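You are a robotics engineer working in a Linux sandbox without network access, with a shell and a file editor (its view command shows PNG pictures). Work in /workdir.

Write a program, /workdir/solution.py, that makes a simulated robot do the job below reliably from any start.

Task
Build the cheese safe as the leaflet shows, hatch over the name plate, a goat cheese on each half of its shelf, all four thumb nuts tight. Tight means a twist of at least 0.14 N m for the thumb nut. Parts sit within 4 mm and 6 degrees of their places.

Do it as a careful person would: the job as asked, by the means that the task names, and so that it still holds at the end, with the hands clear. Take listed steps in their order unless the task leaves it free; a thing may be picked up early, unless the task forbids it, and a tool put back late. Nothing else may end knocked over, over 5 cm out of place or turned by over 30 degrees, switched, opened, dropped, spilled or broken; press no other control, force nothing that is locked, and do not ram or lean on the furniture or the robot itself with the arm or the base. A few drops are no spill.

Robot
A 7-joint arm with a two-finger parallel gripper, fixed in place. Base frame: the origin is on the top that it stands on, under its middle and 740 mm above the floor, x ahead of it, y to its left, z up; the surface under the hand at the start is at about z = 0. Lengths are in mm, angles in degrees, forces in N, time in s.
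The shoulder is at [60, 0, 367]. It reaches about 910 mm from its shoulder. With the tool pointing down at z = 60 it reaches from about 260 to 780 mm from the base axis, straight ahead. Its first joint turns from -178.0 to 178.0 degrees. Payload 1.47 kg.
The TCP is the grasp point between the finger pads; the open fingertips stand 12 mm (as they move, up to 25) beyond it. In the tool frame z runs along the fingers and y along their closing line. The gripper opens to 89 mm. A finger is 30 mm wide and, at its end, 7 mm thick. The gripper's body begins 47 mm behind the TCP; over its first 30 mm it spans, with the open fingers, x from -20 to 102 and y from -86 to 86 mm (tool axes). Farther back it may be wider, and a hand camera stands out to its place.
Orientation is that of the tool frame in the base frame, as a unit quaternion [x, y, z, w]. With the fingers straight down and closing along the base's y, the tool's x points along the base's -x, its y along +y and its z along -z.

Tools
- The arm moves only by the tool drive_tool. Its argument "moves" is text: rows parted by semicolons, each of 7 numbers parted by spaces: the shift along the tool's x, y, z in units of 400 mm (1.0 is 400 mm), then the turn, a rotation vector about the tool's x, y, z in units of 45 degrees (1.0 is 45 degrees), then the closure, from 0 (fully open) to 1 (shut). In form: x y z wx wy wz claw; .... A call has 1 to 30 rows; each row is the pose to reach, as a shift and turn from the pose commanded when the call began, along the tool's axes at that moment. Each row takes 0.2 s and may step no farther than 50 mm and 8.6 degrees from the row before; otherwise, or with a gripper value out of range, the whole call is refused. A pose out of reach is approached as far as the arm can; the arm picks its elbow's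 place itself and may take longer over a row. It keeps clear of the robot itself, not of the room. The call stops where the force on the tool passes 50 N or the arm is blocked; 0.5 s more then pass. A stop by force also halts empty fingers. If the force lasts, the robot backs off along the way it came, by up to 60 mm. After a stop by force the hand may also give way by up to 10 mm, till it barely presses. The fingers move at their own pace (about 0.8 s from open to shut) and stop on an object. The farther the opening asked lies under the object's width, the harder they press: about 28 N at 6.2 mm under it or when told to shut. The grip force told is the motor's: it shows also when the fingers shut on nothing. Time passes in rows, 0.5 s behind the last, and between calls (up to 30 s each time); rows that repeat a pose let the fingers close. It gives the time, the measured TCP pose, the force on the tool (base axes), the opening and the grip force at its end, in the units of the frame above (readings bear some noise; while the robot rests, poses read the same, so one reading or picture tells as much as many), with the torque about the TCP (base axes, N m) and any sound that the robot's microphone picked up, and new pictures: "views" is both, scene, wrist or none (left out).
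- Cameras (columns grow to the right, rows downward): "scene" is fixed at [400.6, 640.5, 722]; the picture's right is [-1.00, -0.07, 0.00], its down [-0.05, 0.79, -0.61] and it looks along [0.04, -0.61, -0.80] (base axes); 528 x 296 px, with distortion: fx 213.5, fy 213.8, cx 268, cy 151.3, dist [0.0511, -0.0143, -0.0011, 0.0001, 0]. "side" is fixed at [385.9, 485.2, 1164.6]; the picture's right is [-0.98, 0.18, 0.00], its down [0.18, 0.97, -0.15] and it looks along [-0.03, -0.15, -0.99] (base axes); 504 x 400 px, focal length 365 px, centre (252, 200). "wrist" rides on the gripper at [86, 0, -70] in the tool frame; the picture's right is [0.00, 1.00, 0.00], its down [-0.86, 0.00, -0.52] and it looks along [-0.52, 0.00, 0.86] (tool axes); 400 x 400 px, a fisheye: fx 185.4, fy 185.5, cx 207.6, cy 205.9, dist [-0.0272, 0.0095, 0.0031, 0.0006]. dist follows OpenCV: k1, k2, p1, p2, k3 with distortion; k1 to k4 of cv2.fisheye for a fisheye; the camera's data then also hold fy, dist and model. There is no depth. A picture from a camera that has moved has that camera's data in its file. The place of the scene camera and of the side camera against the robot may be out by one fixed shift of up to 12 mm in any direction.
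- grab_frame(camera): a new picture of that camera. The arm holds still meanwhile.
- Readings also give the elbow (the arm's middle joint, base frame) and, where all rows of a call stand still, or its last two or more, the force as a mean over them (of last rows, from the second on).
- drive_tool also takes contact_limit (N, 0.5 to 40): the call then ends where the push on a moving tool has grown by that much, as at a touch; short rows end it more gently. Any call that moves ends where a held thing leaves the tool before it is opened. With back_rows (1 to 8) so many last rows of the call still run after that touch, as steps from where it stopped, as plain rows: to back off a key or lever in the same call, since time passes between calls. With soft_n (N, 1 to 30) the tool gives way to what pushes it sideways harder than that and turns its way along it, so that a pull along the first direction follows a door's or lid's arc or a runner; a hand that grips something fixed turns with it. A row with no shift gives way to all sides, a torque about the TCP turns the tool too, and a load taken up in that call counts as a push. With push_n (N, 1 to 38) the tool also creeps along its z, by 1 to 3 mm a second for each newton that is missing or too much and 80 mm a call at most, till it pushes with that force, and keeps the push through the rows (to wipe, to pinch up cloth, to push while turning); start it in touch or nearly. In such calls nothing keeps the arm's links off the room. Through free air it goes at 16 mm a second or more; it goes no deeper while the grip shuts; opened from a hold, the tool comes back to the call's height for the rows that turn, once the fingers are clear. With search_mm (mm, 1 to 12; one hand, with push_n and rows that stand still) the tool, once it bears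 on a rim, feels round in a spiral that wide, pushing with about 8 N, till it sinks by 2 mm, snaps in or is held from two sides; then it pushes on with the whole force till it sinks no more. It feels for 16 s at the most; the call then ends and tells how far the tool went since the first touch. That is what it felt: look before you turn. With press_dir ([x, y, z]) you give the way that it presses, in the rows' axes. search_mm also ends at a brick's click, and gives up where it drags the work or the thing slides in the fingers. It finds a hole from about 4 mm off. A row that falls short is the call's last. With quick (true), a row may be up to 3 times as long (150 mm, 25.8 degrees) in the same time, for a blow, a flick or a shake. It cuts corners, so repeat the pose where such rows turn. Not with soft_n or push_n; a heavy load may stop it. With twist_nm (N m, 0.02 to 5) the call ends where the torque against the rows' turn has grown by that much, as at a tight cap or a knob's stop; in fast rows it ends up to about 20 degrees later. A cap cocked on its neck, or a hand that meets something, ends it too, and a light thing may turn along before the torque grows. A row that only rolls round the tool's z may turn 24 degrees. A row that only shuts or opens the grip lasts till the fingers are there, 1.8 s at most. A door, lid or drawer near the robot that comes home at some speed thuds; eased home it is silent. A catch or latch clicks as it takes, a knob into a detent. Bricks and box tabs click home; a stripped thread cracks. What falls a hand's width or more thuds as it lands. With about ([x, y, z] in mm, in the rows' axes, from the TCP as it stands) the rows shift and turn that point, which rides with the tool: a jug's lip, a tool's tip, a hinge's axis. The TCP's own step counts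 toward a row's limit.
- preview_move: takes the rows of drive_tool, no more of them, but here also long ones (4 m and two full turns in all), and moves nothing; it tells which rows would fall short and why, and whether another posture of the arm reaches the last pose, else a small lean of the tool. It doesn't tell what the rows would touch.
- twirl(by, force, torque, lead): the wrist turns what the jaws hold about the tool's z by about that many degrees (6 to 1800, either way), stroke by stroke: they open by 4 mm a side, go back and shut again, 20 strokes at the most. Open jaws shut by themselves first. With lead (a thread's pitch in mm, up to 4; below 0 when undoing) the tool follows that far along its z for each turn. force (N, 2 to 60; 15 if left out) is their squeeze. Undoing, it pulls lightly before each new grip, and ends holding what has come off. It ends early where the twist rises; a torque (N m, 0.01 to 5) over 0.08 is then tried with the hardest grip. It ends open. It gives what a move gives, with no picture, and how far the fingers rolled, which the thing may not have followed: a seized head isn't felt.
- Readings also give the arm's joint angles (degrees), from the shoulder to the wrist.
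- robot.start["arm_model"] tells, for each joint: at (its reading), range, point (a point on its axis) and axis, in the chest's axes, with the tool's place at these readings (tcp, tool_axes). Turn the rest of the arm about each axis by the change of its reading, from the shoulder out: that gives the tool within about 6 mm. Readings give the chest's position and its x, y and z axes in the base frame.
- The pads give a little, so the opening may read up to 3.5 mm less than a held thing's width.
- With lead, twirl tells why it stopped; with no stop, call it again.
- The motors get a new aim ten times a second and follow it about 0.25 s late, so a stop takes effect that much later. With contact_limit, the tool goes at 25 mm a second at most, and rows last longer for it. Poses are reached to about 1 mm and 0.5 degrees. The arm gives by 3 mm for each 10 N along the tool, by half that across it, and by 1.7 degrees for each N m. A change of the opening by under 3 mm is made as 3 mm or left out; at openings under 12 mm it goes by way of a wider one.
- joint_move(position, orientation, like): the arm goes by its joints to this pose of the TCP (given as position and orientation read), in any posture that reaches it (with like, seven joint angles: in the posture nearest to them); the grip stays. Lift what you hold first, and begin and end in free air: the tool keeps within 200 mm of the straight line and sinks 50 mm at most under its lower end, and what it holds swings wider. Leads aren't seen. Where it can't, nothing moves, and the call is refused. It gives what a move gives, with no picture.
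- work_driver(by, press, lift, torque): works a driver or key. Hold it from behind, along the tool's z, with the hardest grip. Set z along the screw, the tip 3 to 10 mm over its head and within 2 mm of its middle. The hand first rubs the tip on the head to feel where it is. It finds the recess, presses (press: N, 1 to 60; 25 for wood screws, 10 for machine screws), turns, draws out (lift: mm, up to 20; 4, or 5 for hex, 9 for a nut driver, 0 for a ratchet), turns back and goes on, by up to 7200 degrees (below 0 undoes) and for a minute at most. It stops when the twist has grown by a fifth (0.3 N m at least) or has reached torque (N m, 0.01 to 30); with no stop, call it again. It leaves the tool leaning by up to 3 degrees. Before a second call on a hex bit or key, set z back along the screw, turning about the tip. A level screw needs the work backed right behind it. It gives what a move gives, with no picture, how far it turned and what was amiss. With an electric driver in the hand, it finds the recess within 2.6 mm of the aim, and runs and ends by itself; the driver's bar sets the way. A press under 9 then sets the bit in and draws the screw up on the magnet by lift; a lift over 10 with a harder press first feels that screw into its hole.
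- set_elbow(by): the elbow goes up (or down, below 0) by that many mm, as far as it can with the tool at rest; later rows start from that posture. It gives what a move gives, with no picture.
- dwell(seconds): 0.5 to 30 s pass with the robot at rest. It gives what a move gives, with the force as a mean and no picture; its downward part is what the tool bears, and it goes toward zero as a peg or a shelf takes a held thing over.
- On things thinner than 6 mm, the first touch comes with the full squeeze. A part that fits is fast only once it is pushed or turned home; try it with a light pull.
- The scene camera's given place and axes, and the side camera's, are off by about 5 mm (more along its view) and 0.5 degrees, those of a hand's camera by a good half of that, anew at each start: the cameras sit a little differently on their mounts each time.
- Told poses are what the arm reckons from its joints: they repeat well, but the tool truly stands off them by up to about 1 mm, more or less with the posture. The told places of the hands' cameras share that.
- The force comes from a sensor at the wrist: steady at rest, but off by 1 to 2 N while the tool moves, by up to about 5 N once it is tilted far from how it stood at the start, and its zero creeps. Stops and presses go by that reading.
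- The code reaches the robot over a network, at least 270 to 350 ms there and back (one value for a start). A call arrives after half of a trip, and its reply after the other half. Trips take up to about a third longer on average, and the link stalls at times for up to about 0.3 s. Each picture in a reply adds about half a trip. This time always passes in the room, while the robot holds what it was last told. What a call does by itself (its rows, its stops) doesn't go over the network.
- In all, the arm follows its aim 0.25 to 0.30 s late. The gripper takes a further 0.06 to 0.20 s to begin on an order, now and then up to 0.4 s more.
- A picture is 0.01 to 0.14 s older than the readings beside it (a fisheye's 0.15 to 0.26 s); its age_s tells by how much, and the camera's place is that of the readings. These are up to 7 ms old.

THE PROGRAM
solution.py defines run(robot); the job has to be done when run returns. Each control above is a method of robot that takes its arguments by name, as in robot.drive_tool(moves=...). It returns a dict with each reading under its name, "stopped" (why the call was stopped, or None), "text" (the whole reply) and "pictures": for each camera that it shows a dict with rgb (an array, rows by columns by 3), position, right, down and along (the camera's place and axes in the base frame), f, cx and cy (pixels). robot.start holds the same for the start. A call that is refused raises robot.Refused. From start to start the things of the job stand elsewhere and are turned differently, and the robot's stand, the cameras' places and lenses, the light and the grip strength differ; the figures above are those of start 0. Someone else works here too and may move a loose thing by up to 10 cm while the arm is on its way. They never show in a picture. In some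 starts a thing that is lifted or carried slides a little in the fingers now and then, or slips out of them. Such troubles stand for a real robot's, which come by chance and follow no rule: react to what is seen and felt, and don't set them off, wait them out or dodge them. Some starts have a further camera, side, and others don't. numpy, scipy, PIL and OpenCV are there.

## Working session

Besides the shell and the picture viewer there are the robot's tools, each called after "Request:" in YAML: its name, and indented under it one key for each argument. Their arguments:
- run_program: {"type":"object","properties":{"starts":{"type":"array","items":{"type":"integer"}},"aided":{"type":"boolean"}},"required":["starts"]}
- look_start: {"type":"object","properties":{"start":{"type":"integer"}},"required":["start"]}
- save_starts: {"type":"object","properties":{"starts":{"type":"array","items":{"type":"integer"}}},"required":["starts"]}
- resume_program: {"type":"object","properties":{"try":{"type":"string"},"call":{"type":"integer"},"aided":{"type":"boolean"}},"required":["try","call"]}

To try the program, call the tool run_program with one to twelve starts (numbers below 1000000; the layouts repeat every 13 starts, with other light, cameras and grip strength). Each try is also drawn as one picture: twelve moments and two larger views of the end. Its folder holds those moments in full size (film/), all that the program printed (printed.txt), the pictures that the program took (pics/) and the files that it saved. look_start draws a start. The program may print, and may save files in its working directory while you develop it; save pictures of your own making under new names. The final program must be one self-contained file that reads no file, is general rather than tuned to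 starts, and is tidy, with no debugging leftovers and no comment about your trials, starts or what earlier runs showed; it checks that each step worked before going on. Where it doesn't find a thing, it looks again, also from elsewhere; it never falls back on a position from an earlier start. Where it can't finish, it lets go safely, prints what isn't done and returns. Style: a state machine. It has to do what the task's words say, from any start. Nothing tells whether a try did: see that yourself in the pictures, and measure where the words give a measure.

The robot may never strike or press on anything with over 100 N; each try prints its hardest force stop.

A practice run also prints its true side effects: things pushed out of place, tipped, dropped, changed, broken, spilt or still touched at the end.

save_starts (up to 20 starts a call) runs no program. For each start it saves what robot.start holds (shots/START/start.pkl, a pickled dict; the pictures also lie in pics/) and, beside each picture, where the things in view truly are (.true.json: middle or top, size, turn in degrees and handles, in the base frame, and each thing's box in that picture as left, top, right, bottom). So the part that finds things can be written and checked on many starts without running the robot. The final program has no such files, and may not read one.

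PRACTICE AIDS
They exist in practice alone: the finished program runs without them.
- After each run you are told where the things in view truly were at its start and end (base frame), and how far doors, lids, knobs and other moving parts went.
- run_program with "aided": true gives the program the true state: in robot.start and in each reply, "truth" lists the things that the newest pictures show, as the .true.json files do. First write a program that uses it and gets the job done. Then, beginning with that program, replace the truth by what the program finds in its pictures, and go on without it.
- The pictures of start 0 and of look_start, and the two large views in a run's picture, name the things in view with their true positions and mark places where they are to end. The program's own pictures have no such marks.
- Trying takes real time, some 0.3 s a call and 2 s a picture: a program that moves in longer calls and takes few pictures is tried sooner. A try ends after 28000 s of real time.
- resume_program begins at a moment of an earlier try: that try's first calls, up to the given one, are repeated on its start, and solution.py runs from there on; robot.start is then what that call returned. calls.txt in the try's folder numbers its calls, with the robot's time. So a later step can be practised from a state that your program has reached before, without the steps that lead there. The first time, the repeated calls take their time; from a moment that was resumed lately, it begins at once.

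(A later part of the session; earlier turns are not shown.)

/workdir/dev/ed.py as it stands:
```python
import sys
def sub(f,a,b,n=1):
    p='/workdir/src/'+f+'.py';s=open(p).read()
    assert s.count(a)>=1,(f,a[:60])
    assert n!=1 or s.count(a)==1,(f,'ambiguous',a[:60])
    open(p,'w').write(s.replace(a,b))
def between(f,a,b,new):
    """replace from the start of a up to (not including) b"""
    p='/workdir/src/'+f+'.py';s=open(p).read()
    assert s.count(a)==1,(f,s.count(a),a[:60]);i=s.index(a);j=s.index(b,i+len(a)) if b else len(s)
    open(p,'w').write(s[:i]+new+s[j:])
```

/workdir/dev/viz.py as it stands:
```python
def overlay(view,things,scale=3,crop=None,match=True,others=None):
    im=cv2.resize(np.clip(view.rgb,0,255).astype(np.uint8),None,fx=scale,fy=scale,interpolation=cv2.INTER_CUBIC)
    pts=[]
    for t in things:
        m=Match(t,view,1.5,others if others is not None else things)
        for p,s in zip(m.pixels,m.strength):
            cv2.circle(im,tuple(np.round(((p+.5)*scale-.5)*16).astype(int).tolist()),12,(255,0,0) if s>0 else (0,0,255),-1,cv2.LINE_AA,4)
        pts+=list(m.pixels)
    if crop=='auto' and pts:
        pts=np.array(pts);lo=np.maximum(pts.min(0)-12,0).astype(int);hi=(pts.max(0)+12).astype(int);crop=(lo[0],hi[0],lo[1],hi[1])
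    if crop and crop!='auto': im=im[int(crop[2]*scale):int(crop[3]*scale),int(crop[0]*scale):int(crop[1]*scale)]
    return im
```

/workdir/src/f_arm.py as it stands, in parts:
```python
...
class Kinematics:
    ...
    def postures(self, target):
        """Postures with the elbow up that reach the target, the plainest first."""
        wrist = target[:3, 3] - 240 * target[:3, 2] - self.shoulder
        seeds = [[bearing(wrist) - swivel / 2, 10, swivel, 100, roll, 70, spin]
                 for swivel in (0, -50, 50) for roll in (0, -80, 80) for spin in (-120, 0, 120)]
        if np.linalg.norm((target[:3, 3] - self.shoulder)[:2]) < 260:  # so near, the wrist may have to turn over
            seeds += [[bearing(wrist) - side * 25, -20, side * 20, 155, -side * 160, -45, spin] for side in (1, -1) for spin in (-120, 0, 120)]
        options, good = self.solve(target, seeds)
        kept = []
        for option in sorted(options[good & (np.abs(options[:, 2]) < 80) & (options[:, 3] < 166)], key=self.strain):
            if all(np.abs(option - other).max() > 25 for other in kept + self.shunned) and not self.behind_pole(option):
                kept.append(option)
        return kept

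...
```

```bash
cd /workdir; python - <<'E'
exec(open('/workdir/dev/ed.py').read())
sub('f_arm',"(options[:, 3] < 166)]","((options[:, 3] < 166) | (options[:, 5] > 0))]")
E
cat dev/dry.py | head -80; (OMP_NUM_THREADS=1 timeout 550 python dev/dry.py 3 > /tmp/d3.txt 2>&1 &); cat dev/t71.py; cat dev/common.py
```

```text
# dry run of the planning: perfect vision, perfect joints
exec(open('/workdir/dev/common.py').read())
class FakeView:
    def __init__(s,T): s.tool=T; s.eye=apply(T,CAMERA[:3,3])
LOG=[]
def note(*a):
    if a[0]=='plan': LOG.append(a); os.environ.get('V') and print(*map(fmt,a),round(B.obstacles(B.thing).hand_room(B.plan.put.loaded.tools[0],B.plan.put.grasp.opening),1))
    if a[0]=='shun': print(*map(fmt,a))
    if a[0]=='centre': LOG.append((0,'cent',1,'cost %d'%a[1]))
def _attempt(s,*targets,step=25,**o):
    for T in targets:
        n=int(apart(s.tool,T)[0]/20+apart(s.tool,T)[1]/5)+1;A=s.tool
        for i in range(n):
            q,ok=s.kinematics.solve(blend(A,T,(i+1)/n),s.posture,15,False)
            if apart(s.kinematics.chain(q)[0][0],blend(A,T,(i+1)/n))[0]>2: s.stopped=None;return False
            s.posture=q[0];s.tool=blend(A,T,(i+1)/n)
    return True
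def _swing(s,P): s.posture=np.array(P[-1]);s.tool=s.kinematics.chain(s.posture)[0][0];s.stopped=None;return True
def _grip(s,o): s.asked=o;s.opening=max(o,B.plan.pick.grasp.width if B.plan and o<B.plan.pick.grasp.width else 0);s.squeeze=3 if s.opening>o else 0
Arm.attempt,Arm.swing,Arm.grip,Arm.look=_attempt,_swing,_grip,lambda s:FakeView(s.tool)
fit=settle=support=lambda *a,**k:0.8
Room.refind=Room.in_place=lambda *a:True
Builder.measure_load=lambda s,v:Thing(s.thing.shape,v.tool@s.held)
Builder.tighten=lambda s:State.RELEASE
gauge_panel=lambda f,*a:f.held
Builder.grip_gently=lambda s:s.arm.grip(0)
def start_nut(f,a,b): LOG.append((0,'roll',1,'cost %d'%(a+b)));f.go(LEVEL);return True
def seat(f,shape,goal): f.go(LEVEL);return True
class Wood:
    def __init__(s,o,st,m): s.origin,s.step,s.m=o,st,m.astype(np.float32)
    def colours(s,*a): return s.m
    colour_at=Maps.colour_at
def world(n):
    global B
    B=load_state('/workdir/dev/w/%d_s.pkl'%n)[0];B.room.maps=Wood(*pickle.load(open('/workdir/dev/w/%d.pkl'%n,'rb')));B.steps=leaflet_steps();B.arm.kinematics.shunned=[];B.planner=Planner(B.planner.arm);B.room.covers=[Thing(t.shape,t.pose) for t in B.room.things if t.shape in (ROOF,SHELF)];return B
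def dry(n,seed=0,flip=False):
    b=world(n);rng=np.random.default_rng(seed);LOG.clear();t0=time.process_time()
    if flip: b.room.one(BASE).pose=b.room.one(BASE).pose@turn(Z,180)
    for t in b.room.all(NUT) if seed else (): t.pose=about(t.middle,turn(Z,rng.uniform(0,360)))@t.pose
    def checkpoint(b,st):
        if st in (State.RETIRE,State.SURVEY): raise SystemExit
    globals()['checkpoint']=checkpoint
    try: b.run(State.CHOOSE)
    except SystemExit: pass
    print(n,'cpu %.0f'%(time.process_time()-t0),' '.join(('%s'%a[1].split()[0][:4] if a[2] else '>'+a[1][:4])+a[3][5:] for a in LOG),'LEFT',[j.name for j in b.open_jobs],flush=True)
    if b.open_jobs:
        m,b.room.maps,b.views=b.room.maps,None,[];save_state(b,State.CHOOSE,'/workdir/dev/w/%d_f.pkl'%n);b.room.maps=m
def failed(n):
    global B
    B=load_state('/workdir/dev/w/%d_f.pkl'%n)[0];B.room.maps=Wood(*pickle.load(open('/workdir/dev/w/%d.pkl'%n,'rb')));return B
if __name__=='__main__' and sys.argv[0].endswith('dry.py'):
    for a in sys.argv[1:]: dry(*map(int,a.split(',')))
# leaflet candidates in all layouts
exec(open('/workdir/dev/common.py').read())
RUNS=['024_start52','023_start40','024_start54','024_start55','024_start56','024_start57','024_start58','024_start59','024_start60','024_start61','024_start62','024_start63','024_start64','023_start43','023_start48','023_start39','023_start44','023_start49']
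ims=[]
for run in RUNS[int(sys.argv[1])::2]:
    b=first(run,'INSPECT');views=b.views
    maps=Maps(views,(200,0),860,4)
    others=[t for t in b.room.things if t.shape not in (LEAFLET,BOARD)]
    on=lambda t:np.mean([maps.colour_at('paper',round(p[2],-1),p) for p in apply(t.pose,LEAFLET.painted)])
    C=[(sc,t) for sc,t in maps.peaks(LEAFLET,LEANING_BACK,[5,267],400,360) if not any(collide(t,o) for o in others)]
    C=sorted(C,key=lambda p:-p[0]-on(p[1]))[:5];out=[]
    for sc,t in C:
        f=fit(t,nearest_views(views,t.middle,6),others,(6,4,3,2))
        out.append((sc+f+maps.paint_score(t)+on(t),'%s %d sc%.2f f%.2f p%.2f on%.2f'%(t.pose[:2,3].round(),bearing(t.pose[:3,0]),sc,f,maps.paint_score(t),on(t))))
    out.sort(reverse=True);print(run[-7:],' | '.join(o[1] for o in out[:2]),flush=True)
    rgb=np.dstack([maps._fused(0,(v.rgb[...,k] for v in views)) for k in range(3)]).clip(0,255).astype(np.uint8)[::-1]
    cv2.imwrite('/tmp/top_%02d.png'%RUNS.index(run),rgb[:,:,::-1])
import sys,pickle,glob,json,time; sys.path.insert(0,'/workdir/dev')
from mont import mont
import os
for f in sorted(glob.glob('/workdir/src/*.py'))+['/workdir/dev/viz.py','/workdir/dev/hook.py']: exec(compile(open(f).read(),f,'exec'))
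np.set_printoptions(precision=2,suppress=True,linewidth=160)
def survey(n):
    f=glob.glob(f'/workdir/runs/00[67]_start{n}/log.pkl')[0]; L=[l for l in pickle.load(open(f,'rb')) if l['name'][0]=='s']
    mount=np.eye(4); T={}
    for l in L:
        for t in l['truth']: T[(t['name'],tuple(t['centre']))]=t
    return [View(l['cam'],l['opening'],mount) for l in L],list(T.values())
def state(run,call):
    fs=sorted(glob.glob('/workdir/runs/%s/st/*.pkl'%run),key=lambda f:(int(os.path.basename(f).split('_')[0]),os.path.getmtime(f)))
    return load_state([f for f in fs if int(os.path.basename(f).split('_')[0])<=call][-1])[0]
def pic(run,call,mount):
    tag=glob.glob('/workdir/runs/%s/tag_*'%run)[0].split('tag_')[1];op=pickle.load(open('/workdir/runs/%s/log.pkl'%run,'rb'))[1]
    call=min(picture_index(tag),key=lambda k:abs(k-call));return View(find_picture((tag,call)),op[call],mount)

def why(pl,g,place,K,O=None):
    O=O or Obstacles(K);tool=place@g.tool;th=Thing(g.shape,place)
    if tool[2,2]>.1: return 'up'
    def blame(T,op):
        if lowest(T,op)<LEAST_ROOM: return 'table'
        return min(K+[STAND],key=lambda k:hand_at(T,op).distance(k.skin).min()).shape.name[:5]
    if O.hand_room(tool,g.opening)<LEAST_ROOM: return blame(tool,g.opening)
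    if hand_at(tool,g.opening).distance(th.skin).min()<1.5: return 'self'
    backs=[[shift(*d*BACK_OFF*i/3)@tool for i in range(4)] for d in (-tool[:3,2],Z)]
    backs=[b for b in backs if all(O.hand_room(T,g.opening)>LEAST_ROOM and hand_at(T,g.opening).distance(th.skin).min()>1.5 for T in b)]
    if not backs: return 'back'
    lift=pl._lift(tool,g,O)
    if not lift: return 'lift'
    P=pl.arm.postures(tool)
    if not P: return 'ik'
    o='arm'
    for q in P:
        if O.arm_room(pl.arm.balls(q)[0][0],tool,g.opening)<ARM_ROOM: continue
        if not pl.leave(q,lift,O,g.width,g): o='loaded';continue
        if not any(pl.leave(q,b,O,g.opening,left=th) for b in backs): o='empty';continue
        return 'ok'
    return o
def plan_view(K,c,half=260,px=520,extra=()):
    im=np.full((px,px,3),255,np.uint8);s=px/2/half
    P=np.vstack([k.skin for k in K+[STAND]]);P=P[np.argsort(P[:,2])]
    col=cv2.applyColorMap(np.clip(P[:,2]*1.3,0,255).astype(np.uint8)[:,None],cv2.COLORMAP_JET)[:,0,::-1]
    def uv(p): return (int((p[0]-c[0])*s+px/2),int(px/2-(p[1]-c[1])*s))
    for p,k in zip(P,col): cv2.circle(im,uv(p),1,k.tolist(),-1)
    for E in extra:
        for p in E: cv2.circle(im,uv(p),1,(0,0,0),-1)
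    return im
def first(run,name,k=0):
    fs=sorted(glob.glob('/workdir/runs/%s/st/*_%s.pkl'%(run,name)),key=lambda f:int(os.path.basename(f).split('_')[0]))
    return load_state(fs[k])[0]
```

```bash
cd /workdir; cat src/k_build.py
```

```text
# ---------------------------------------------------------------- the job

class Job:
    """A part's place on the base, and the height at which the part first meets what is built."""

    def __init__(self, name, shape, seat, meets):
        self.name, self.shape, self.seat, self.entry = name, shape, seat, meets - seat[2, 3]
        self.part = None


def leaflet_steps():
    shelf, top = DECK + SCREEN_HEIGHT, SOCKET_FLOOR + POST_HEIGHT
    upper = shelf + SHELF_PLATE
    corners = list(zip(('front left', 'front right', 'back right', 'back left'), CORNERS, range(0, 360, 90)))

    def screens(tier, z):
        return [Job(f'{tier} back screen', LONG_SCREEN, flat(0, ROD_Y, 0, z), top),
                Job(f'{tier} left screen', SHORT_SCREEN, flat(-ROD_X, 0, 90, z), top),
                Job(f'{tier} right screen', SHORT_SCREEN, flat(ROD_X, 0, -90, z), top)]

    return [[Job(f'{name} post', POST, flat(a * ROD_X, b * ROD_Y, yaw, SOCKET_FLOOR), ROD_TOP) for name, (a, b), yaw in corners],
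            screens('lower', DECK),
            [Job('shelf', SHELF, shift(z=shelf), top)],
            [Job(f'{name} cheese', CHEESE, shift(x, 0, upper), upper) for name, x in (('left', -45), ('right', 45))],
            screens('upper', upper),
            [Job('roof', ROOF, shift(z=top), ROD_TOP)],
            [Job(f'{name} nut', NUT, shift(a * ROD_X, b * ROD_Y, ROOF_TOP), ROD_TOP) for name, (a, b), _ in corners],
            [Job('hatch', HATCH, shift(0, -ROD_Y, DECK), ROOF_TOP + NUT_HEIGHT)]]


class Goal(namedtuple('Goal', 'job carrier seat rest entry')):
    """Where a thing is to go: `seat` is an upright frame on the carrier or the table, `rest` the thing's pose in it."""

    @property
    def frame(self):
        return self.carrier.pose @ self.seat if self.carrier else self.seat

    @property
    def place(self):
        return self.frame @ self.rest


State = enum.Enum('State', 'SURVEY INSPECT ORIENT CHOOSE LOCATE SIGHT GRASP CARRY GAUGE INSERT THREAD TIGHTEN RELEASE CHECK RECOVER PARK SEEK RETIRE DONE')
SURVEY_HEIGHT = 325.0
MOST_SURVEYS, MOST_SETBACKS, MOST_TROUBLES = 6, 9, 60
TIGHT = 0.2  # N m; the task asks for 0.14


class Builder:
    """The state machine. Each state is a method that returns the next state or raises Trouble."""

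    def __init__(self, robot):
        self.arm, self.room, self.steps = Arm(robot), Room(), leaflet_steps()
        self.planner = Planner(self.arm.kinematics)
        self.thing = self.plan = self.held = None  # the thing at hand, the plan for it, and its pose in the tool's frame
        self.way = None  # the way out into free air, while the hand is down among things
        self.views, self.surveys, self.oriented = [], 0, False
        self.setbacks, self.troubles = Counter(), 0

    def run(self, state=State.SURVEY):
        while state is not State.DONE:
            checkpoint(self, state)
            try:
                state = getattr(self, state.name.lower())()
            except Trouble as trouble:
                print(f'{state.name.lower()}: {trouble}')
                self.troubles += 1
                state = State.RECOVER if self.troubles < MOST_TROUBLES else State.RETIRE

    # ---- moving and looking

    @property
    def load(self):
        """The grasp as it truly is, if something is held."""
        return None if self.held is None else self.plan.pick.grasp._replace(tool=inverse(self.held))

    def obstacles(self, without=None):
        return Obstacles([thing for thing in self.room.things + self.room.leads if thing is not without])

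    def travel(self, posture):
        """Swings to the posture. Returns whether that could be done; if not, the posture is shunned from now on."""
        self.withdraw()
        for _ in range(3):
            path = self.planner.swing(self.arm.posture, posture, self.obstacles(), self.arm.opening, self.load)
            if not path:
                break
            if self.arm.swing(path):
                return True
        note('shun', self.arm.posture, posture.round(), bool(path))
        self.arm.kinematics.shunned.append(posture)
        return False

    def enter(self, way):
        """Swings to the outer end of a way."""
        if not self.travel(way.posture):
            raise Trouble('the arm cannot swing to where it is wanted')

    def withdraw(self, **options):
        """Goes out into free air, from where the tool stands, alongside the planned way."""
        if self.way:
            points = np.array(self.way.tools)[:, :3, 3]
            nearest = np.linalg.norm(points - self.arm.tool[:3, 3], axis=1).argmin()
            self.arm.move(*(shift(*point - points[nearest]) @ self.arm.tool for point in points[nearest + 1:]), **options)
            self.way = None

    def look_at(self, target, least_height, count=2, views=()):
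        """The given views and more of a point, each from another side and, if that can be, with nothing in between."""
        views, screens = list(views), [thing for thing in self.room.things if thing.distance(target) > 3]

        def fresh(eye):
            return all(angle(eye - target, view.eye - target) > 24 for view in views)

        def clear(eye):
            return fresh(eye) and all(thing.distance(np.linspace(target, eye, 30)[4:]).min() > 8 for thing in screens)

        for _ in range(count):
            postures = (self.planner.viewpoint(target, self.obstacles(), self.arm.opening, self.arm.posture, least_height, suits, self.load)
                        for suits in (clear, fresh))
            posture = next((q for q in postures if q is not None), None)
            if posture is not None and self.travel(posture):
                views.append(self.arm.look())
        return views

    def measure_load(self, view):
        """Finds how the thing sits in the fingers, where it may have slid or swung. Returns it as it is in the view."""
        fits, pad = [], view.tool @ shift(z=14)
        for slide, swing in ((0, 0), (0, 4), (0, -4), (5, 0), (5, 6), (5, -6), (0, 10), (0, -10), (10, 0)):
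            thing = Thing(self.thing.shape, pad @ shift(z=slide) @ turn(Y, swing) @ shift(z=-14) @ self.held)
            score = fit(thing, [view], self.room.things, (6, 4, 2.5, 1.5), ((1.5, 0.6, 2), (0.9, 3, 0.9)), pad)
            fits.append((score - 0.004 * sum(apart(view.tool @ self.held, thing.pose)), thing))
        score, thing = max(fits, key=lambda pair: pair[0])
        note('in hand', round(score, 2), vp(inverse(pad) @ thing.pose @ self.plan.pick.grasp.tool @ shift(z=14)), self.arm.opening, [round(f[0], 2) for f in fits])
        self.held = inverse(view.tool) @ thing.pose
        return thing

    def centre_nut(self):
        """Shuts the jaws on the nut crosswise once, so that the grip proper finds it on the tool's axis."""
        arm, opening, things = self.arm, self.arm.asked, self.obstacles(self.thing)
        room, sign = max((self.planner.free_roll(arm.posture, things, opening, sign), sign) for sign in (1, -1))
        note('centre', room)
        if room >= 70:
            arm.roll(sign * min(room, 90))
            arm.grip(0)
            arm.grip(opening)
            arm.roll(-sign * min(room, 90))

    def feeler(self):
        return Feeler(self.arm, self.held @ inverse(self.plan.goal.rest), self.plan.goal.frame)

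    def grip_gently(self):
        """Closes the jaws a little farther each time, until they just hold something soft. They cannot make small steps."""
        for opening in np.arange(50.4, 43.5, -0.7):
            self.arm.grip(opening + 4)
            self.arm.grip(opening)
            note('soft', opening, self.arm.opening, self.arm.squeeze)
            if self.arm.squeeze > 1.8:
                return

    def holds(self):
        grasp = self.plan.pick.grasp
        return self.arm.squeeze > 0.45 if grasp.shape is CHEESE else abs(self.arm.opening - grasp.width - 0.5) < 3

    def check_grip(self):
        if not self.holds():
            raise Trouble(f'the fingers do not hold the {self.thing.shape.name}')

    # ---- planning

    @property
    def open_jobs(self):
        """What is left of the first step that is not finished."""
        return next((jobs for step in self.steps if (jobs := [job for job in step if not job.part])), [])

    def goals(self, shape, jobs):
        return [Goal(job, self.room.one(BASE), job.seat, mirror, job.entry) for job in jobs if job.shape is shape and not job.part
                for mirror in shape.mirrors if mirror[2, 2] > 0]

    def direct_plan(self, thing, things, goals, patience=0.5):
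        return self.planner.carry(thing, fitting_grasps(thing.shape), goals, things, patience) if upright(thing) else None

    def detour(self, thing, things, goals, twice):
        """A plan that stands the thing where it has a direct plan to the goals, or that lays it down to that end."""
        shape = thing.shape
        grasps = [grasp for grasp in moving_grasps(thing) if self.planner.access(grasp, thing.pose, things)]
        options = [(self.standing_places, lambda goal: self.direct_plan(standing(shape, goal.place), things, goals, 99))]
        if twice:
            options.append((self.lying_places, lambda goal: self.detour(Thing(shape, goal.place), things, goals, False)))
        for places, useful in options if grasps else ():
            for place in places(thing)[:None if twice else 3]:
                plan = self.planner.carry(thing, grasps, place, things, 1.0 if twice else 99, useful)
                if plan:
                    return plan
        return None

    def loose_parts(self, shapes):
        built = [job.part for step in self.steps for job in step]
        return [thing for thing in self.room.things if thing.shape in shapes and thing not in built and self.setbacks[thing] < MOST_SETBACKS]

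    def shut_in(self, thing):
        """Whether a part could no longer be taken once the safe is built up to the step that wants it."""
        base, coming = self.room.one(BASE), []
        for step in self.steps:
            coming += [Thing(job.shape, base.pose @ job.seat) for job in step if not job.part]
            if step[0].shape is thing.shape:
                break
        things = Obstacles(self.room.besides(thing) + coming)
        return not any(self.planner.access(grasp, thing.pose, things) for grasp in moving_grasps(thing))

    def standing_places(self, thing):
        """Lists of goals, a list for each place, where a thing may be put down upright."""
        shape = thing.shape
        if shape in RACKED:
            rack = self.room.one(RACK)
            seats = [rack_seat(x) for x, panel in zip(RACK_SLOTS, RACKED) if panel.high[0] == shape.high[0]]
            return [[Goal(None, rack, seat, mirror, RACK_TOP - SLOT_FLOOR) for mirror in shape.mirrors] for seat in seats
                    if all(other.distance(apply(rack.pose @ seat, shape.middle)) > 0 for other in self.room.things)]
        rests = [turn(Z, yaw) @ mirror for yaw in range(0, 360, 30) for mirror in (shape.mirrors if shape is POST else [LEVEL])]
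        return [[Goal(None, None, shift(*spot), rest, 0) for rest in rests] for spot in self.room.bare_spots(shape.high[1], thing)]

    def lying_places(self, thing):
        """Lists of goals where a post or a nut may be laid down."""
        shape = thing.shape
        rests = [lying(shape, shape.high[0]) @ turn(Z, roll) for roll in range(0, 360, 90 if shape is POST else 30)]
        return [[Goal(None, None, flat(*spot[:2], yaw), rest, 0) for yaw in range(0, 360, 45) for rest in rests]
                for spot in (self.room.bare_spots(shape.radius, thing) if shape in (POST, NUT) else ())]

    def make_plan(self, thing, detours=True):
        """A plan that puts the thing in its place, or else one that brings it nearer to such a plan."""
        things, shape = self.obstacles(thing), thing.shape
        goals = self.goals(shape, self.open_jobs)
        if shape is NUT and thing.carrier:  # it stays on the rod that it is on
            goals, detours = [goal for goal in goals if apart(goal.place, thing.pose)[0] < 20], False
        plan = self.direct_plan(thing, things, goals)
        if plan or not detours:
            return plan
        goals = goals or self.goals(shape, itertools.chain(*self.steps))
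        if any(self.planner.access(grasp, goal.place, things) for grasp in fitting_grasps(shape) for goal in goals):
            return self.detour(thing, things, goals, True)
        return None

    def reroute(self, goals):
        """Plans anew to take the load, as it is held now, to the first of the goals that it can go to."""
        things = self.obstacles()
        for goal in goals:
            put = self.planner.access(self.load, goal.place, things)
            if put:
                self.plan = self.plan._replace(put=put, goal=goal)
                return True
        return False

    # ---- states

    def survey(self):
        """Looks over the whole table from two arcs."""
        arm, self.thing, self.surveys = self.arm, None, self.surveys + 1
        if self.surveys > MOST_SURVEYS:
            return State.RETIRE
        arm.grip(FULLY_OPEN)
        if not self.room.things:
            arm.move(shift(z=max(0, SURVEY_HEIGHT - arm.tool[2, 3])) @ arm.tool)
        things, views, side = self.obstacles(), [], (-1) ** self.surveys
        for radius, headings in ((340, np.arange(120, -125, -20)), (560, np.arange(-120, 145, 15))):
            for heading in headings + 5 * (self.surveys - 1):
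                tool = flat(*SHOULDER[:2], heading) @ downward((radius, 0, SURVEY_HEIGHT), 90 * side, 15)
                posture = next((q for q in arm.kinematics.postures(tool) if self.planner.suits(q, things, FULLY_OPEN)), None)
                if posture is not None and self.travel(posture):
                    views.append(arm.look())
            side = -side
        if not self.room.things:
            calibrate(views)
        self.room.find_fixtures(views)
        if not all(self.room.one(shape) for shape in (BASE, ROOF, SHELF, RACK)):
            return State.SURVEY
        if not self.oriented:
            calibrate(views, [thing for thing in self.room.things if thing.shape in (BASE, ROOF, SHELF, TRAY)])
            note('mount', vp(arm.mount))
        self.room.find_leads(views)
        self.views = views
        return State.INSPECT

    def inspect(self):
        """Takes a close look at one lead."""
        lead = self.room.next_lead()
        if not lead:
            if any(len(self.room.all(shape)) < count for shape, count in SMALL_PARTS.items()):
                return State.SURVEY
            return State.CHOOSE if self.oriented else State.ORIENT
        self.room.leads.append(lead)
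        views = self.look_at(lead.middle, CRUISE if len(self.room.all(POST)) < 4 else 130)
        self.room.leads.pop()
        if views and self.room.refind(lead, views):
            self.room.things.append(lead)
        return State.INSPECT

    def orient(self):
        """Finds the side of the base with the name plate."""
        base, views = self.room.one(BASE), self.views
        for side in (1, -1, 0):
            score = name_plate_score(base, views, self.room.things)
            if abs(score) > 0.12:
                base.pose, self.oriented = base.pose @ turn(Z, 0 if score > 0 else 180), True
                return State.CHOOSE
            views = views + self.look_at(apply(base.pose, (0, 150 * side, 0)), CRUISE, 3 * abs(side))
        print('the front of the base cannot be told')
        return State.SURVEY

    def choose(self):
        """Picks the next part: one that the safe would shut in, else one that can go straight to its place, else any of the step."""
        if not self.open_jobs:
            return State.RETIRE
        parts = sorted(self.loose_parts([job.shape for job in self.open_jobs]),
                       key=lambda thing: (self.setbacks[thing] // 3, np.linalg.norm(thing.middle - self.arm.tool[:3, 3])))
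        for things, detours in ((filter(self.shut_in, self.loose_parts([SHELF, ROOF, *SMALL_PARTS])), True), (parts, False), (parts, True)):
            for self.thing in things:
                if self.make_plan(self.thing, detours):
                    return State.LOCATE
        print('no part of this step can be taken')
        self.setbacks.clear()
        self.arm.kinematics.shunned.clear()
        unplaced = [thing for thing in self.loose_parts([job.shape for job in self.open_jobs]) if not thing.carrier]
        self.room.things = [thing for thing in self.room.things if thing not in unplaced]
        return State.SURVEY

    def locate(self):
        """Measures the thing at hand from close by, and plans its move."""
        thing = self.thing
        self.views = self.look_at(thing.middle, 130)
        if not self.views or not self.room.refind(thing, self.views):
            return State.SEEK
        self.plan = self.make_plan(thing)
        if not self.plan:
            raise Trouble(f'the {thing.shape.name} cannot be taken as it lies')
        note('plan', thing.shape.name, self.plan.goal.job and self.plan.goal.job.name, 'cost %.1f' % self.plan.cost, vp(self.plan.pick.grasp.tool), self.plan.goal.place[:3, 3].round())
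        return State.SIGHT if thing.shape is ROOF and self.plan.goal.job else State.GRASP

    def sight(self):
        """Measures the safe from where the hand will hold the roof, which then hides it."""
        arm, goal, way = self.arm, self.plan.goal, self.plan.put.loaded
        if not self.room.refind(goal.carrier, self.look_at(goal.carrier.middle, CRUISE)):
            raise Trouble('the base is not where it was')
        if apart(goal.place, self.plan.put.place)[0] > 8:
            return State.LOCATE
        arm.grip(self.plan.pick.grasp.opening)
        self.enter(way)
        self.way = way
        arm.descend(*way.tools[:1:-1])
        before = goal.carrier.pose
        score = fit(goal.carrier, [arm.look()], self.room.things, (3, 2, 1.5, 1.5), MEASURED)
        note('sight', round(score, 2), vp(inverse(before) @ goal.carrier.pose))
        return State.GRASP

    def grasp(self):
        """Goes down to the thing, takes a last look at it, grips it and lifts it."""
        arm, thing, pick = self.arm, self.thing, self.plan.pick
        grasp = pick.grasp
        arm.grip(grasp.opening)
        self.enter(pick.empty)
        self.way = pick.empty
        arm.descend(*pick.empty.tools[:2:-1])
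        view = arm.look()
        if thing.carrier:
            fit(thing, [view] + self.views, self.room.things, (3, 2, 1.5), SEATED, thing.pose)
        else:
            settle(thing, [view, view] + self.views, self.room.things, (3, 2, 1.5))
        score = support(thing, [view], self.room.things, 1.5)
        note('last look', round(score, 2), np.round(apart(thing.pose, pick.place), 1))
        if score < 0.8 * SEEN[thing.shape] or apart(thing.pose, pick.place)[0] > 8:
            raise Trouble(f'the {thing.shape.name} is not where it was')
        tool = thing.pose @ grasp.tool
        arm.move(shift(*0.9 * (pick.empty.tools[3] - pick.empty.tools[0])[:3, 3]) @ tool)
        if not arm.attempt(tool, step=4, contact_limit=5):
            raise Trouble(f'the fingers met something at the {thing.shape.name}')
        if thing.shape is NUT and self.plan.goal.job and not thing.carrier:
            self.centre_nut()
        zero = arm.wrench
        if thing.shape is CHEESE:
            self.grip_gently()
        else:
            arm.grip(0)
        note('grip', arm.opening, arm.squeeze, (arm.wrench - zero).round(2))
        if thing.shape is NUT and abs(arm.opening - 16) < 1.5:
            thing.pose = thing.pose @ about(NUT.middle, turn(X, 180))
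            raise Trouble('the nut has its neck where its head was taken to be')
        self.check_grip()
        self.held, self.way = inverse(grasp.tool), pick.loaded
        self.room.things.remove(thing)
        arm.move(arm.tool @ twist(arm.deflection((arm.wrench - zero) * (1, 1, 0, 0, 0, 0))))
        if thing.shape is NUT and thing.carrier:
            return State.THREAD
        self.withdraw(step=12)
        self.check_grip()
        return State.CARRY

    def carry(self):
        """Brings the thing to a hover over its goal, measuring both as it comes near."""
        arm, goal, put, shape = self.arm, self.plan.goal, self.plan.put, self.thing.shape
        self.enter(put.loaded)
        unseen = shape is NUT or shape in RACKED
        hover = goal.entry + HOVER + UNSEEN_SLIDE * unseen
        for reaches in ((6, 4, 3, 2), (3, 2, 1.5), (2, 1.5)):
            self.check_grip()
            view = arm.look()
            load = Thing(shape, view.tool @ self.held) if unseen else self.measure_load(view)
            if goal.carrier and shape is not ROOF:
                before = goal.carrier.pose
                score = fit(goal.carrier, [view], self.room.things + [load], reaches, MEASURED)
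                note('carrier', round(score, 2), vp(inverse(before) @ goal.carrier.pose))
                if score < SEEN[goal.carrier.shape] and not self.room.refind(goal.carrier, self.look_at(goal.carrier.middle, CRUISE)):
                    raise Trouble(f'the {goal.carrier.shape.name} is not where it was')
            tool = goal.place @ inverse(self.held)
            if np.any(np.greater(apart(tool, put.loaded.tools[0]), (8, 4))) or not np.array_equal(arm.tool, view.tool):
                self.withdraw()
                if not self.reroute([goal]):
                    raise Trouble(f'the {shape.name} cannot go to its place as it is held')
                self.setbacks[self.thing] += 0.5
                return State.CARRY if self.setbacks[self.thing] < MOST_SETBACKS else State.PARK
            target, self.way = shift(z=hover) @ tool, put.loaded
            off = apart(arm.tool, target)[0]
            rises = [(T - put.loaded.tools[0])[:3, 3] for T in put.loaded.tools[::-1]]
            arm.descend(*[shift(*rise) @ tool for rise in rises if hover + 5 < rise[2] < arm.tool[2, 3] - tool[2, 3] + 5], target)
            if off < 2.5:
                break
        return State.GAUGE if shape in RACKED else State.THREAD if shape is NUT and goal.job else State.INSERT

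    def gauge(self):
        """Feels how a panel sits in the fingers: on the rack, on the roof, or on the posts beside their grooves."""
        goal, shape = self.plan.goal, self.thing.shape
        spot = (0, 10.5, goal.entry) if not goal.job else (0, 22, ROOF_TOP - DECK) if shape is HATCH else (10, 10.5, goal.entry)
        self.held = gauge_panel(self.feeler(), shape.high[0], *spot) @ goal.rest
        if not self.reroute([goal]):
            raise Trouble(f'the {shape.name} cannot go to its place as it is held')
        return State.INSERT

    def insert(self):
        goal, thing, feeler = self.plan.goal, self.thing, self.feeler()
        seated = seat(feeler, thing.shape, goal)
        note('seat', seated, 'height %.1f' % feeler.height, vp(feeler.offset), feeler.force.round(1))
        if not seated:
            raise Trouble(f'the {thing.shape.name} does not go in')
        self.check_grip()
        feeler.unload()
        return State.RELEASE

    def thread(self):
        """Starts the nut on its rod."""
        arm, feeler = self.arm, self.feeler()
        if not start_nut(feeler, *(self.planner.free_roll(arm.posture, self.obstacles(), arm.opening, sign) for sign in (-1, 1))):
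            raise Trouble('the thread does not take the nut')
        feeler.unload()
        return State.TIGHTEN

    def tighten(self):
        """Runs the nut down its rod, then feels whether it takes the twist."""
        arm, height, seated = self.arm, self.arm.tool[2, 3], (self.plan.goal.place @ inverse(self.held))[2, 3]
        for _ in range(7):
            arm.twirl(by=1800, force=20, torque=TIGHT, lead=PITCH)
            note('twirl', arm.rolled, arm.posture, arm.wrench, height - arm.tool[2, 3])
            if arm.stopped:
                break
            height = max(height - PITCH * arm.rolled / 360, seated - 2)
            arm.move(shift(z=height - arm.tool[2, 3]) @ arm.tool)
        arm.grip(0)
        self.check_grip()
        zero, twisted = arm.wrench, 0
        for _ in range(8):
            arm.roll(0.5)
            twisted = (zero - arm.wrench)[3:] @ arm.tool[:3, 2]
            note('twist', arm.opening, (arm.wrench - zero).round(3))
            if twisted > 0.85 * TIGHT:
                return State.RELEASE
        raise Trouble('the nut does not get tight')

    def release(self):
        goal, thing, put = self.plan.goal, self.thing, self.plan.put
        self.held, self.way = None, put.empty
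        thing.pose, thing.carrier = standing(thing.shape, goal.place).pose, goal.carrier
        self.room.things.append(thing)
        self.arm.grip(put.grasp.opening)
        self.withdraw()
        if goal.job:
            return State.CHECK
        self.setbacks[thing] += 1
        return State.LOCATE if self.setbacks[thing] < MOST_SETBACKS else State.CHOOSE

    def check(self):
        """Looks whether the part has stayed in its place; if in doubt, from more sides."""
        thing, job, views = self.thing, self.plan.goal.job, [self.arm.look()]
        for more in (0, 2):
            views = self.look_at(thing.middle, CRUISE, more, views)
            if self.room.in_place(thing, views):
                job.part = thing
                return State.CHOOSE
        raise Trouble(f'the {job.name} is not in its place')

    def recover(self):
        """Backs the hand out. What it still holds is tried again or put down, what it has lost is looked for."""
        arm, thing = self.arm, self.thing
        self.setbacks[thing] += 1
        arm.attempt(arm.tool)
        if self.held is not None and self.holds():
            if self.way and not arm.attempt(shift(z=8) @ arm.tool, step=1, contact_limit=8) and thing.shape is NUT:
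                return State.RELEASE
            self.withdraw(step=8)
            return State.CARRY if self.setbacks[thing] % 3 >= 1 else State.PARK
        lost = self.held is not None
        if lost:
            self.drop()
        if self.way:
            arm.grip(max(arm.opening, self.plan.pick.grasp.opening))
            self.withdraw(step=8)
        return State.SEEK if lost else State.CHOOSE if thing and self.oriented else State.INSPECT

    def drop(self):
        """Takes a lost load to be back where it came from, in its goal, or else on the table under the hand."""
        thing, plan, here = self.thing, self.plan, self.arm.tool @ self.held
        if np.linalg.norm((here - plan.pick.place)[:2, 3]) < 30:
            thing.pose = plan.pick.place
        elif np.linalg.norm((here - plan.goal.place)[:2, 3]) < 30:
            thing.pose, thing.carrier = standing(thing.shape, plan.goal.place).pose, plan.goal.carrier
        else:
            thing.pose, thing.carrier = shift(*(here - plan.pick.place)[:2, 3]) @ plan.pick.place, None
        self.room.things.append(thing)
        self.held = None

    def park(self):
        """Plans to put the load down, so that it can be taken anew."""
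        thing = self.thing
        places = self.standing_places(thing) + self.lying_places(thing)
        if thing.shape in (ROOF, SHELF):
            places.append([Goal(None, None, levelled(self.plan.pick.place), LEVEL, 0)])
        if self.setbacks[thing] < 2 * MOST_SETBACKS and self.reroute(itertools.chain(*places)):
            return State.CARRY
        return State.RETIRE

    def seek(self):
        """Looks from higher up for a thing that is not where it was; failing that, over the whole table."""
        thing = self.thing
        self.setbacks[thing] += 0.5
        views = self.look_at(thing.middle, CRUISE, 3)
        if views and self.room.refind(thing, views):
            return State.CHOOSE
        if views and thing.carrier and thing.shape not in RACKED:
            thing.carrier = None
            if self.room.refind(thing, views):
                return State.CHOOSE
        print(f'the {thing.shape.name} is lost from sight')
        self.room.things.remove(thing)
        return State.SURVEY

    def retire(self):
        """Lets go, takes the hand away and says how things stand."""
        arm = self.arm
        try:
            if self.held is not None:
                arm.attempt(shift(z=-lowest(arm.tool, arm.opening, self.load)) @ arm.tool, step=4, contact_limit=3)
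                arm.grip(self.plan.pick.grasp.opening)
                self.held, self.way = None, None
                arm.move(arm.tool @ shift(z=-BACK_OFF))
            self.withdraw()
            arm.attempt(shift(z=max(0, CRUISE + 60 - lowest(arm.tool, arm.opening))) @ arm.tool)
        except Trouble as trouble:
            print(f'retire: {trouble}')
        undone = [job.name for step in self.steps for job in step if not job.part]
        print('not done: ' + ', '.join(undone) if undone else 'the cheese safe is built')
        return State.DONE


def standing(shape, T):
    """The thing at that pose, with a post's z axis taken upward."""
    return Thing(shape, T @ POST.mirrors[1] if shape is POST and T[2, 2] < -0.5 else T)


def run(robot):
    Builder(robot).run()
```

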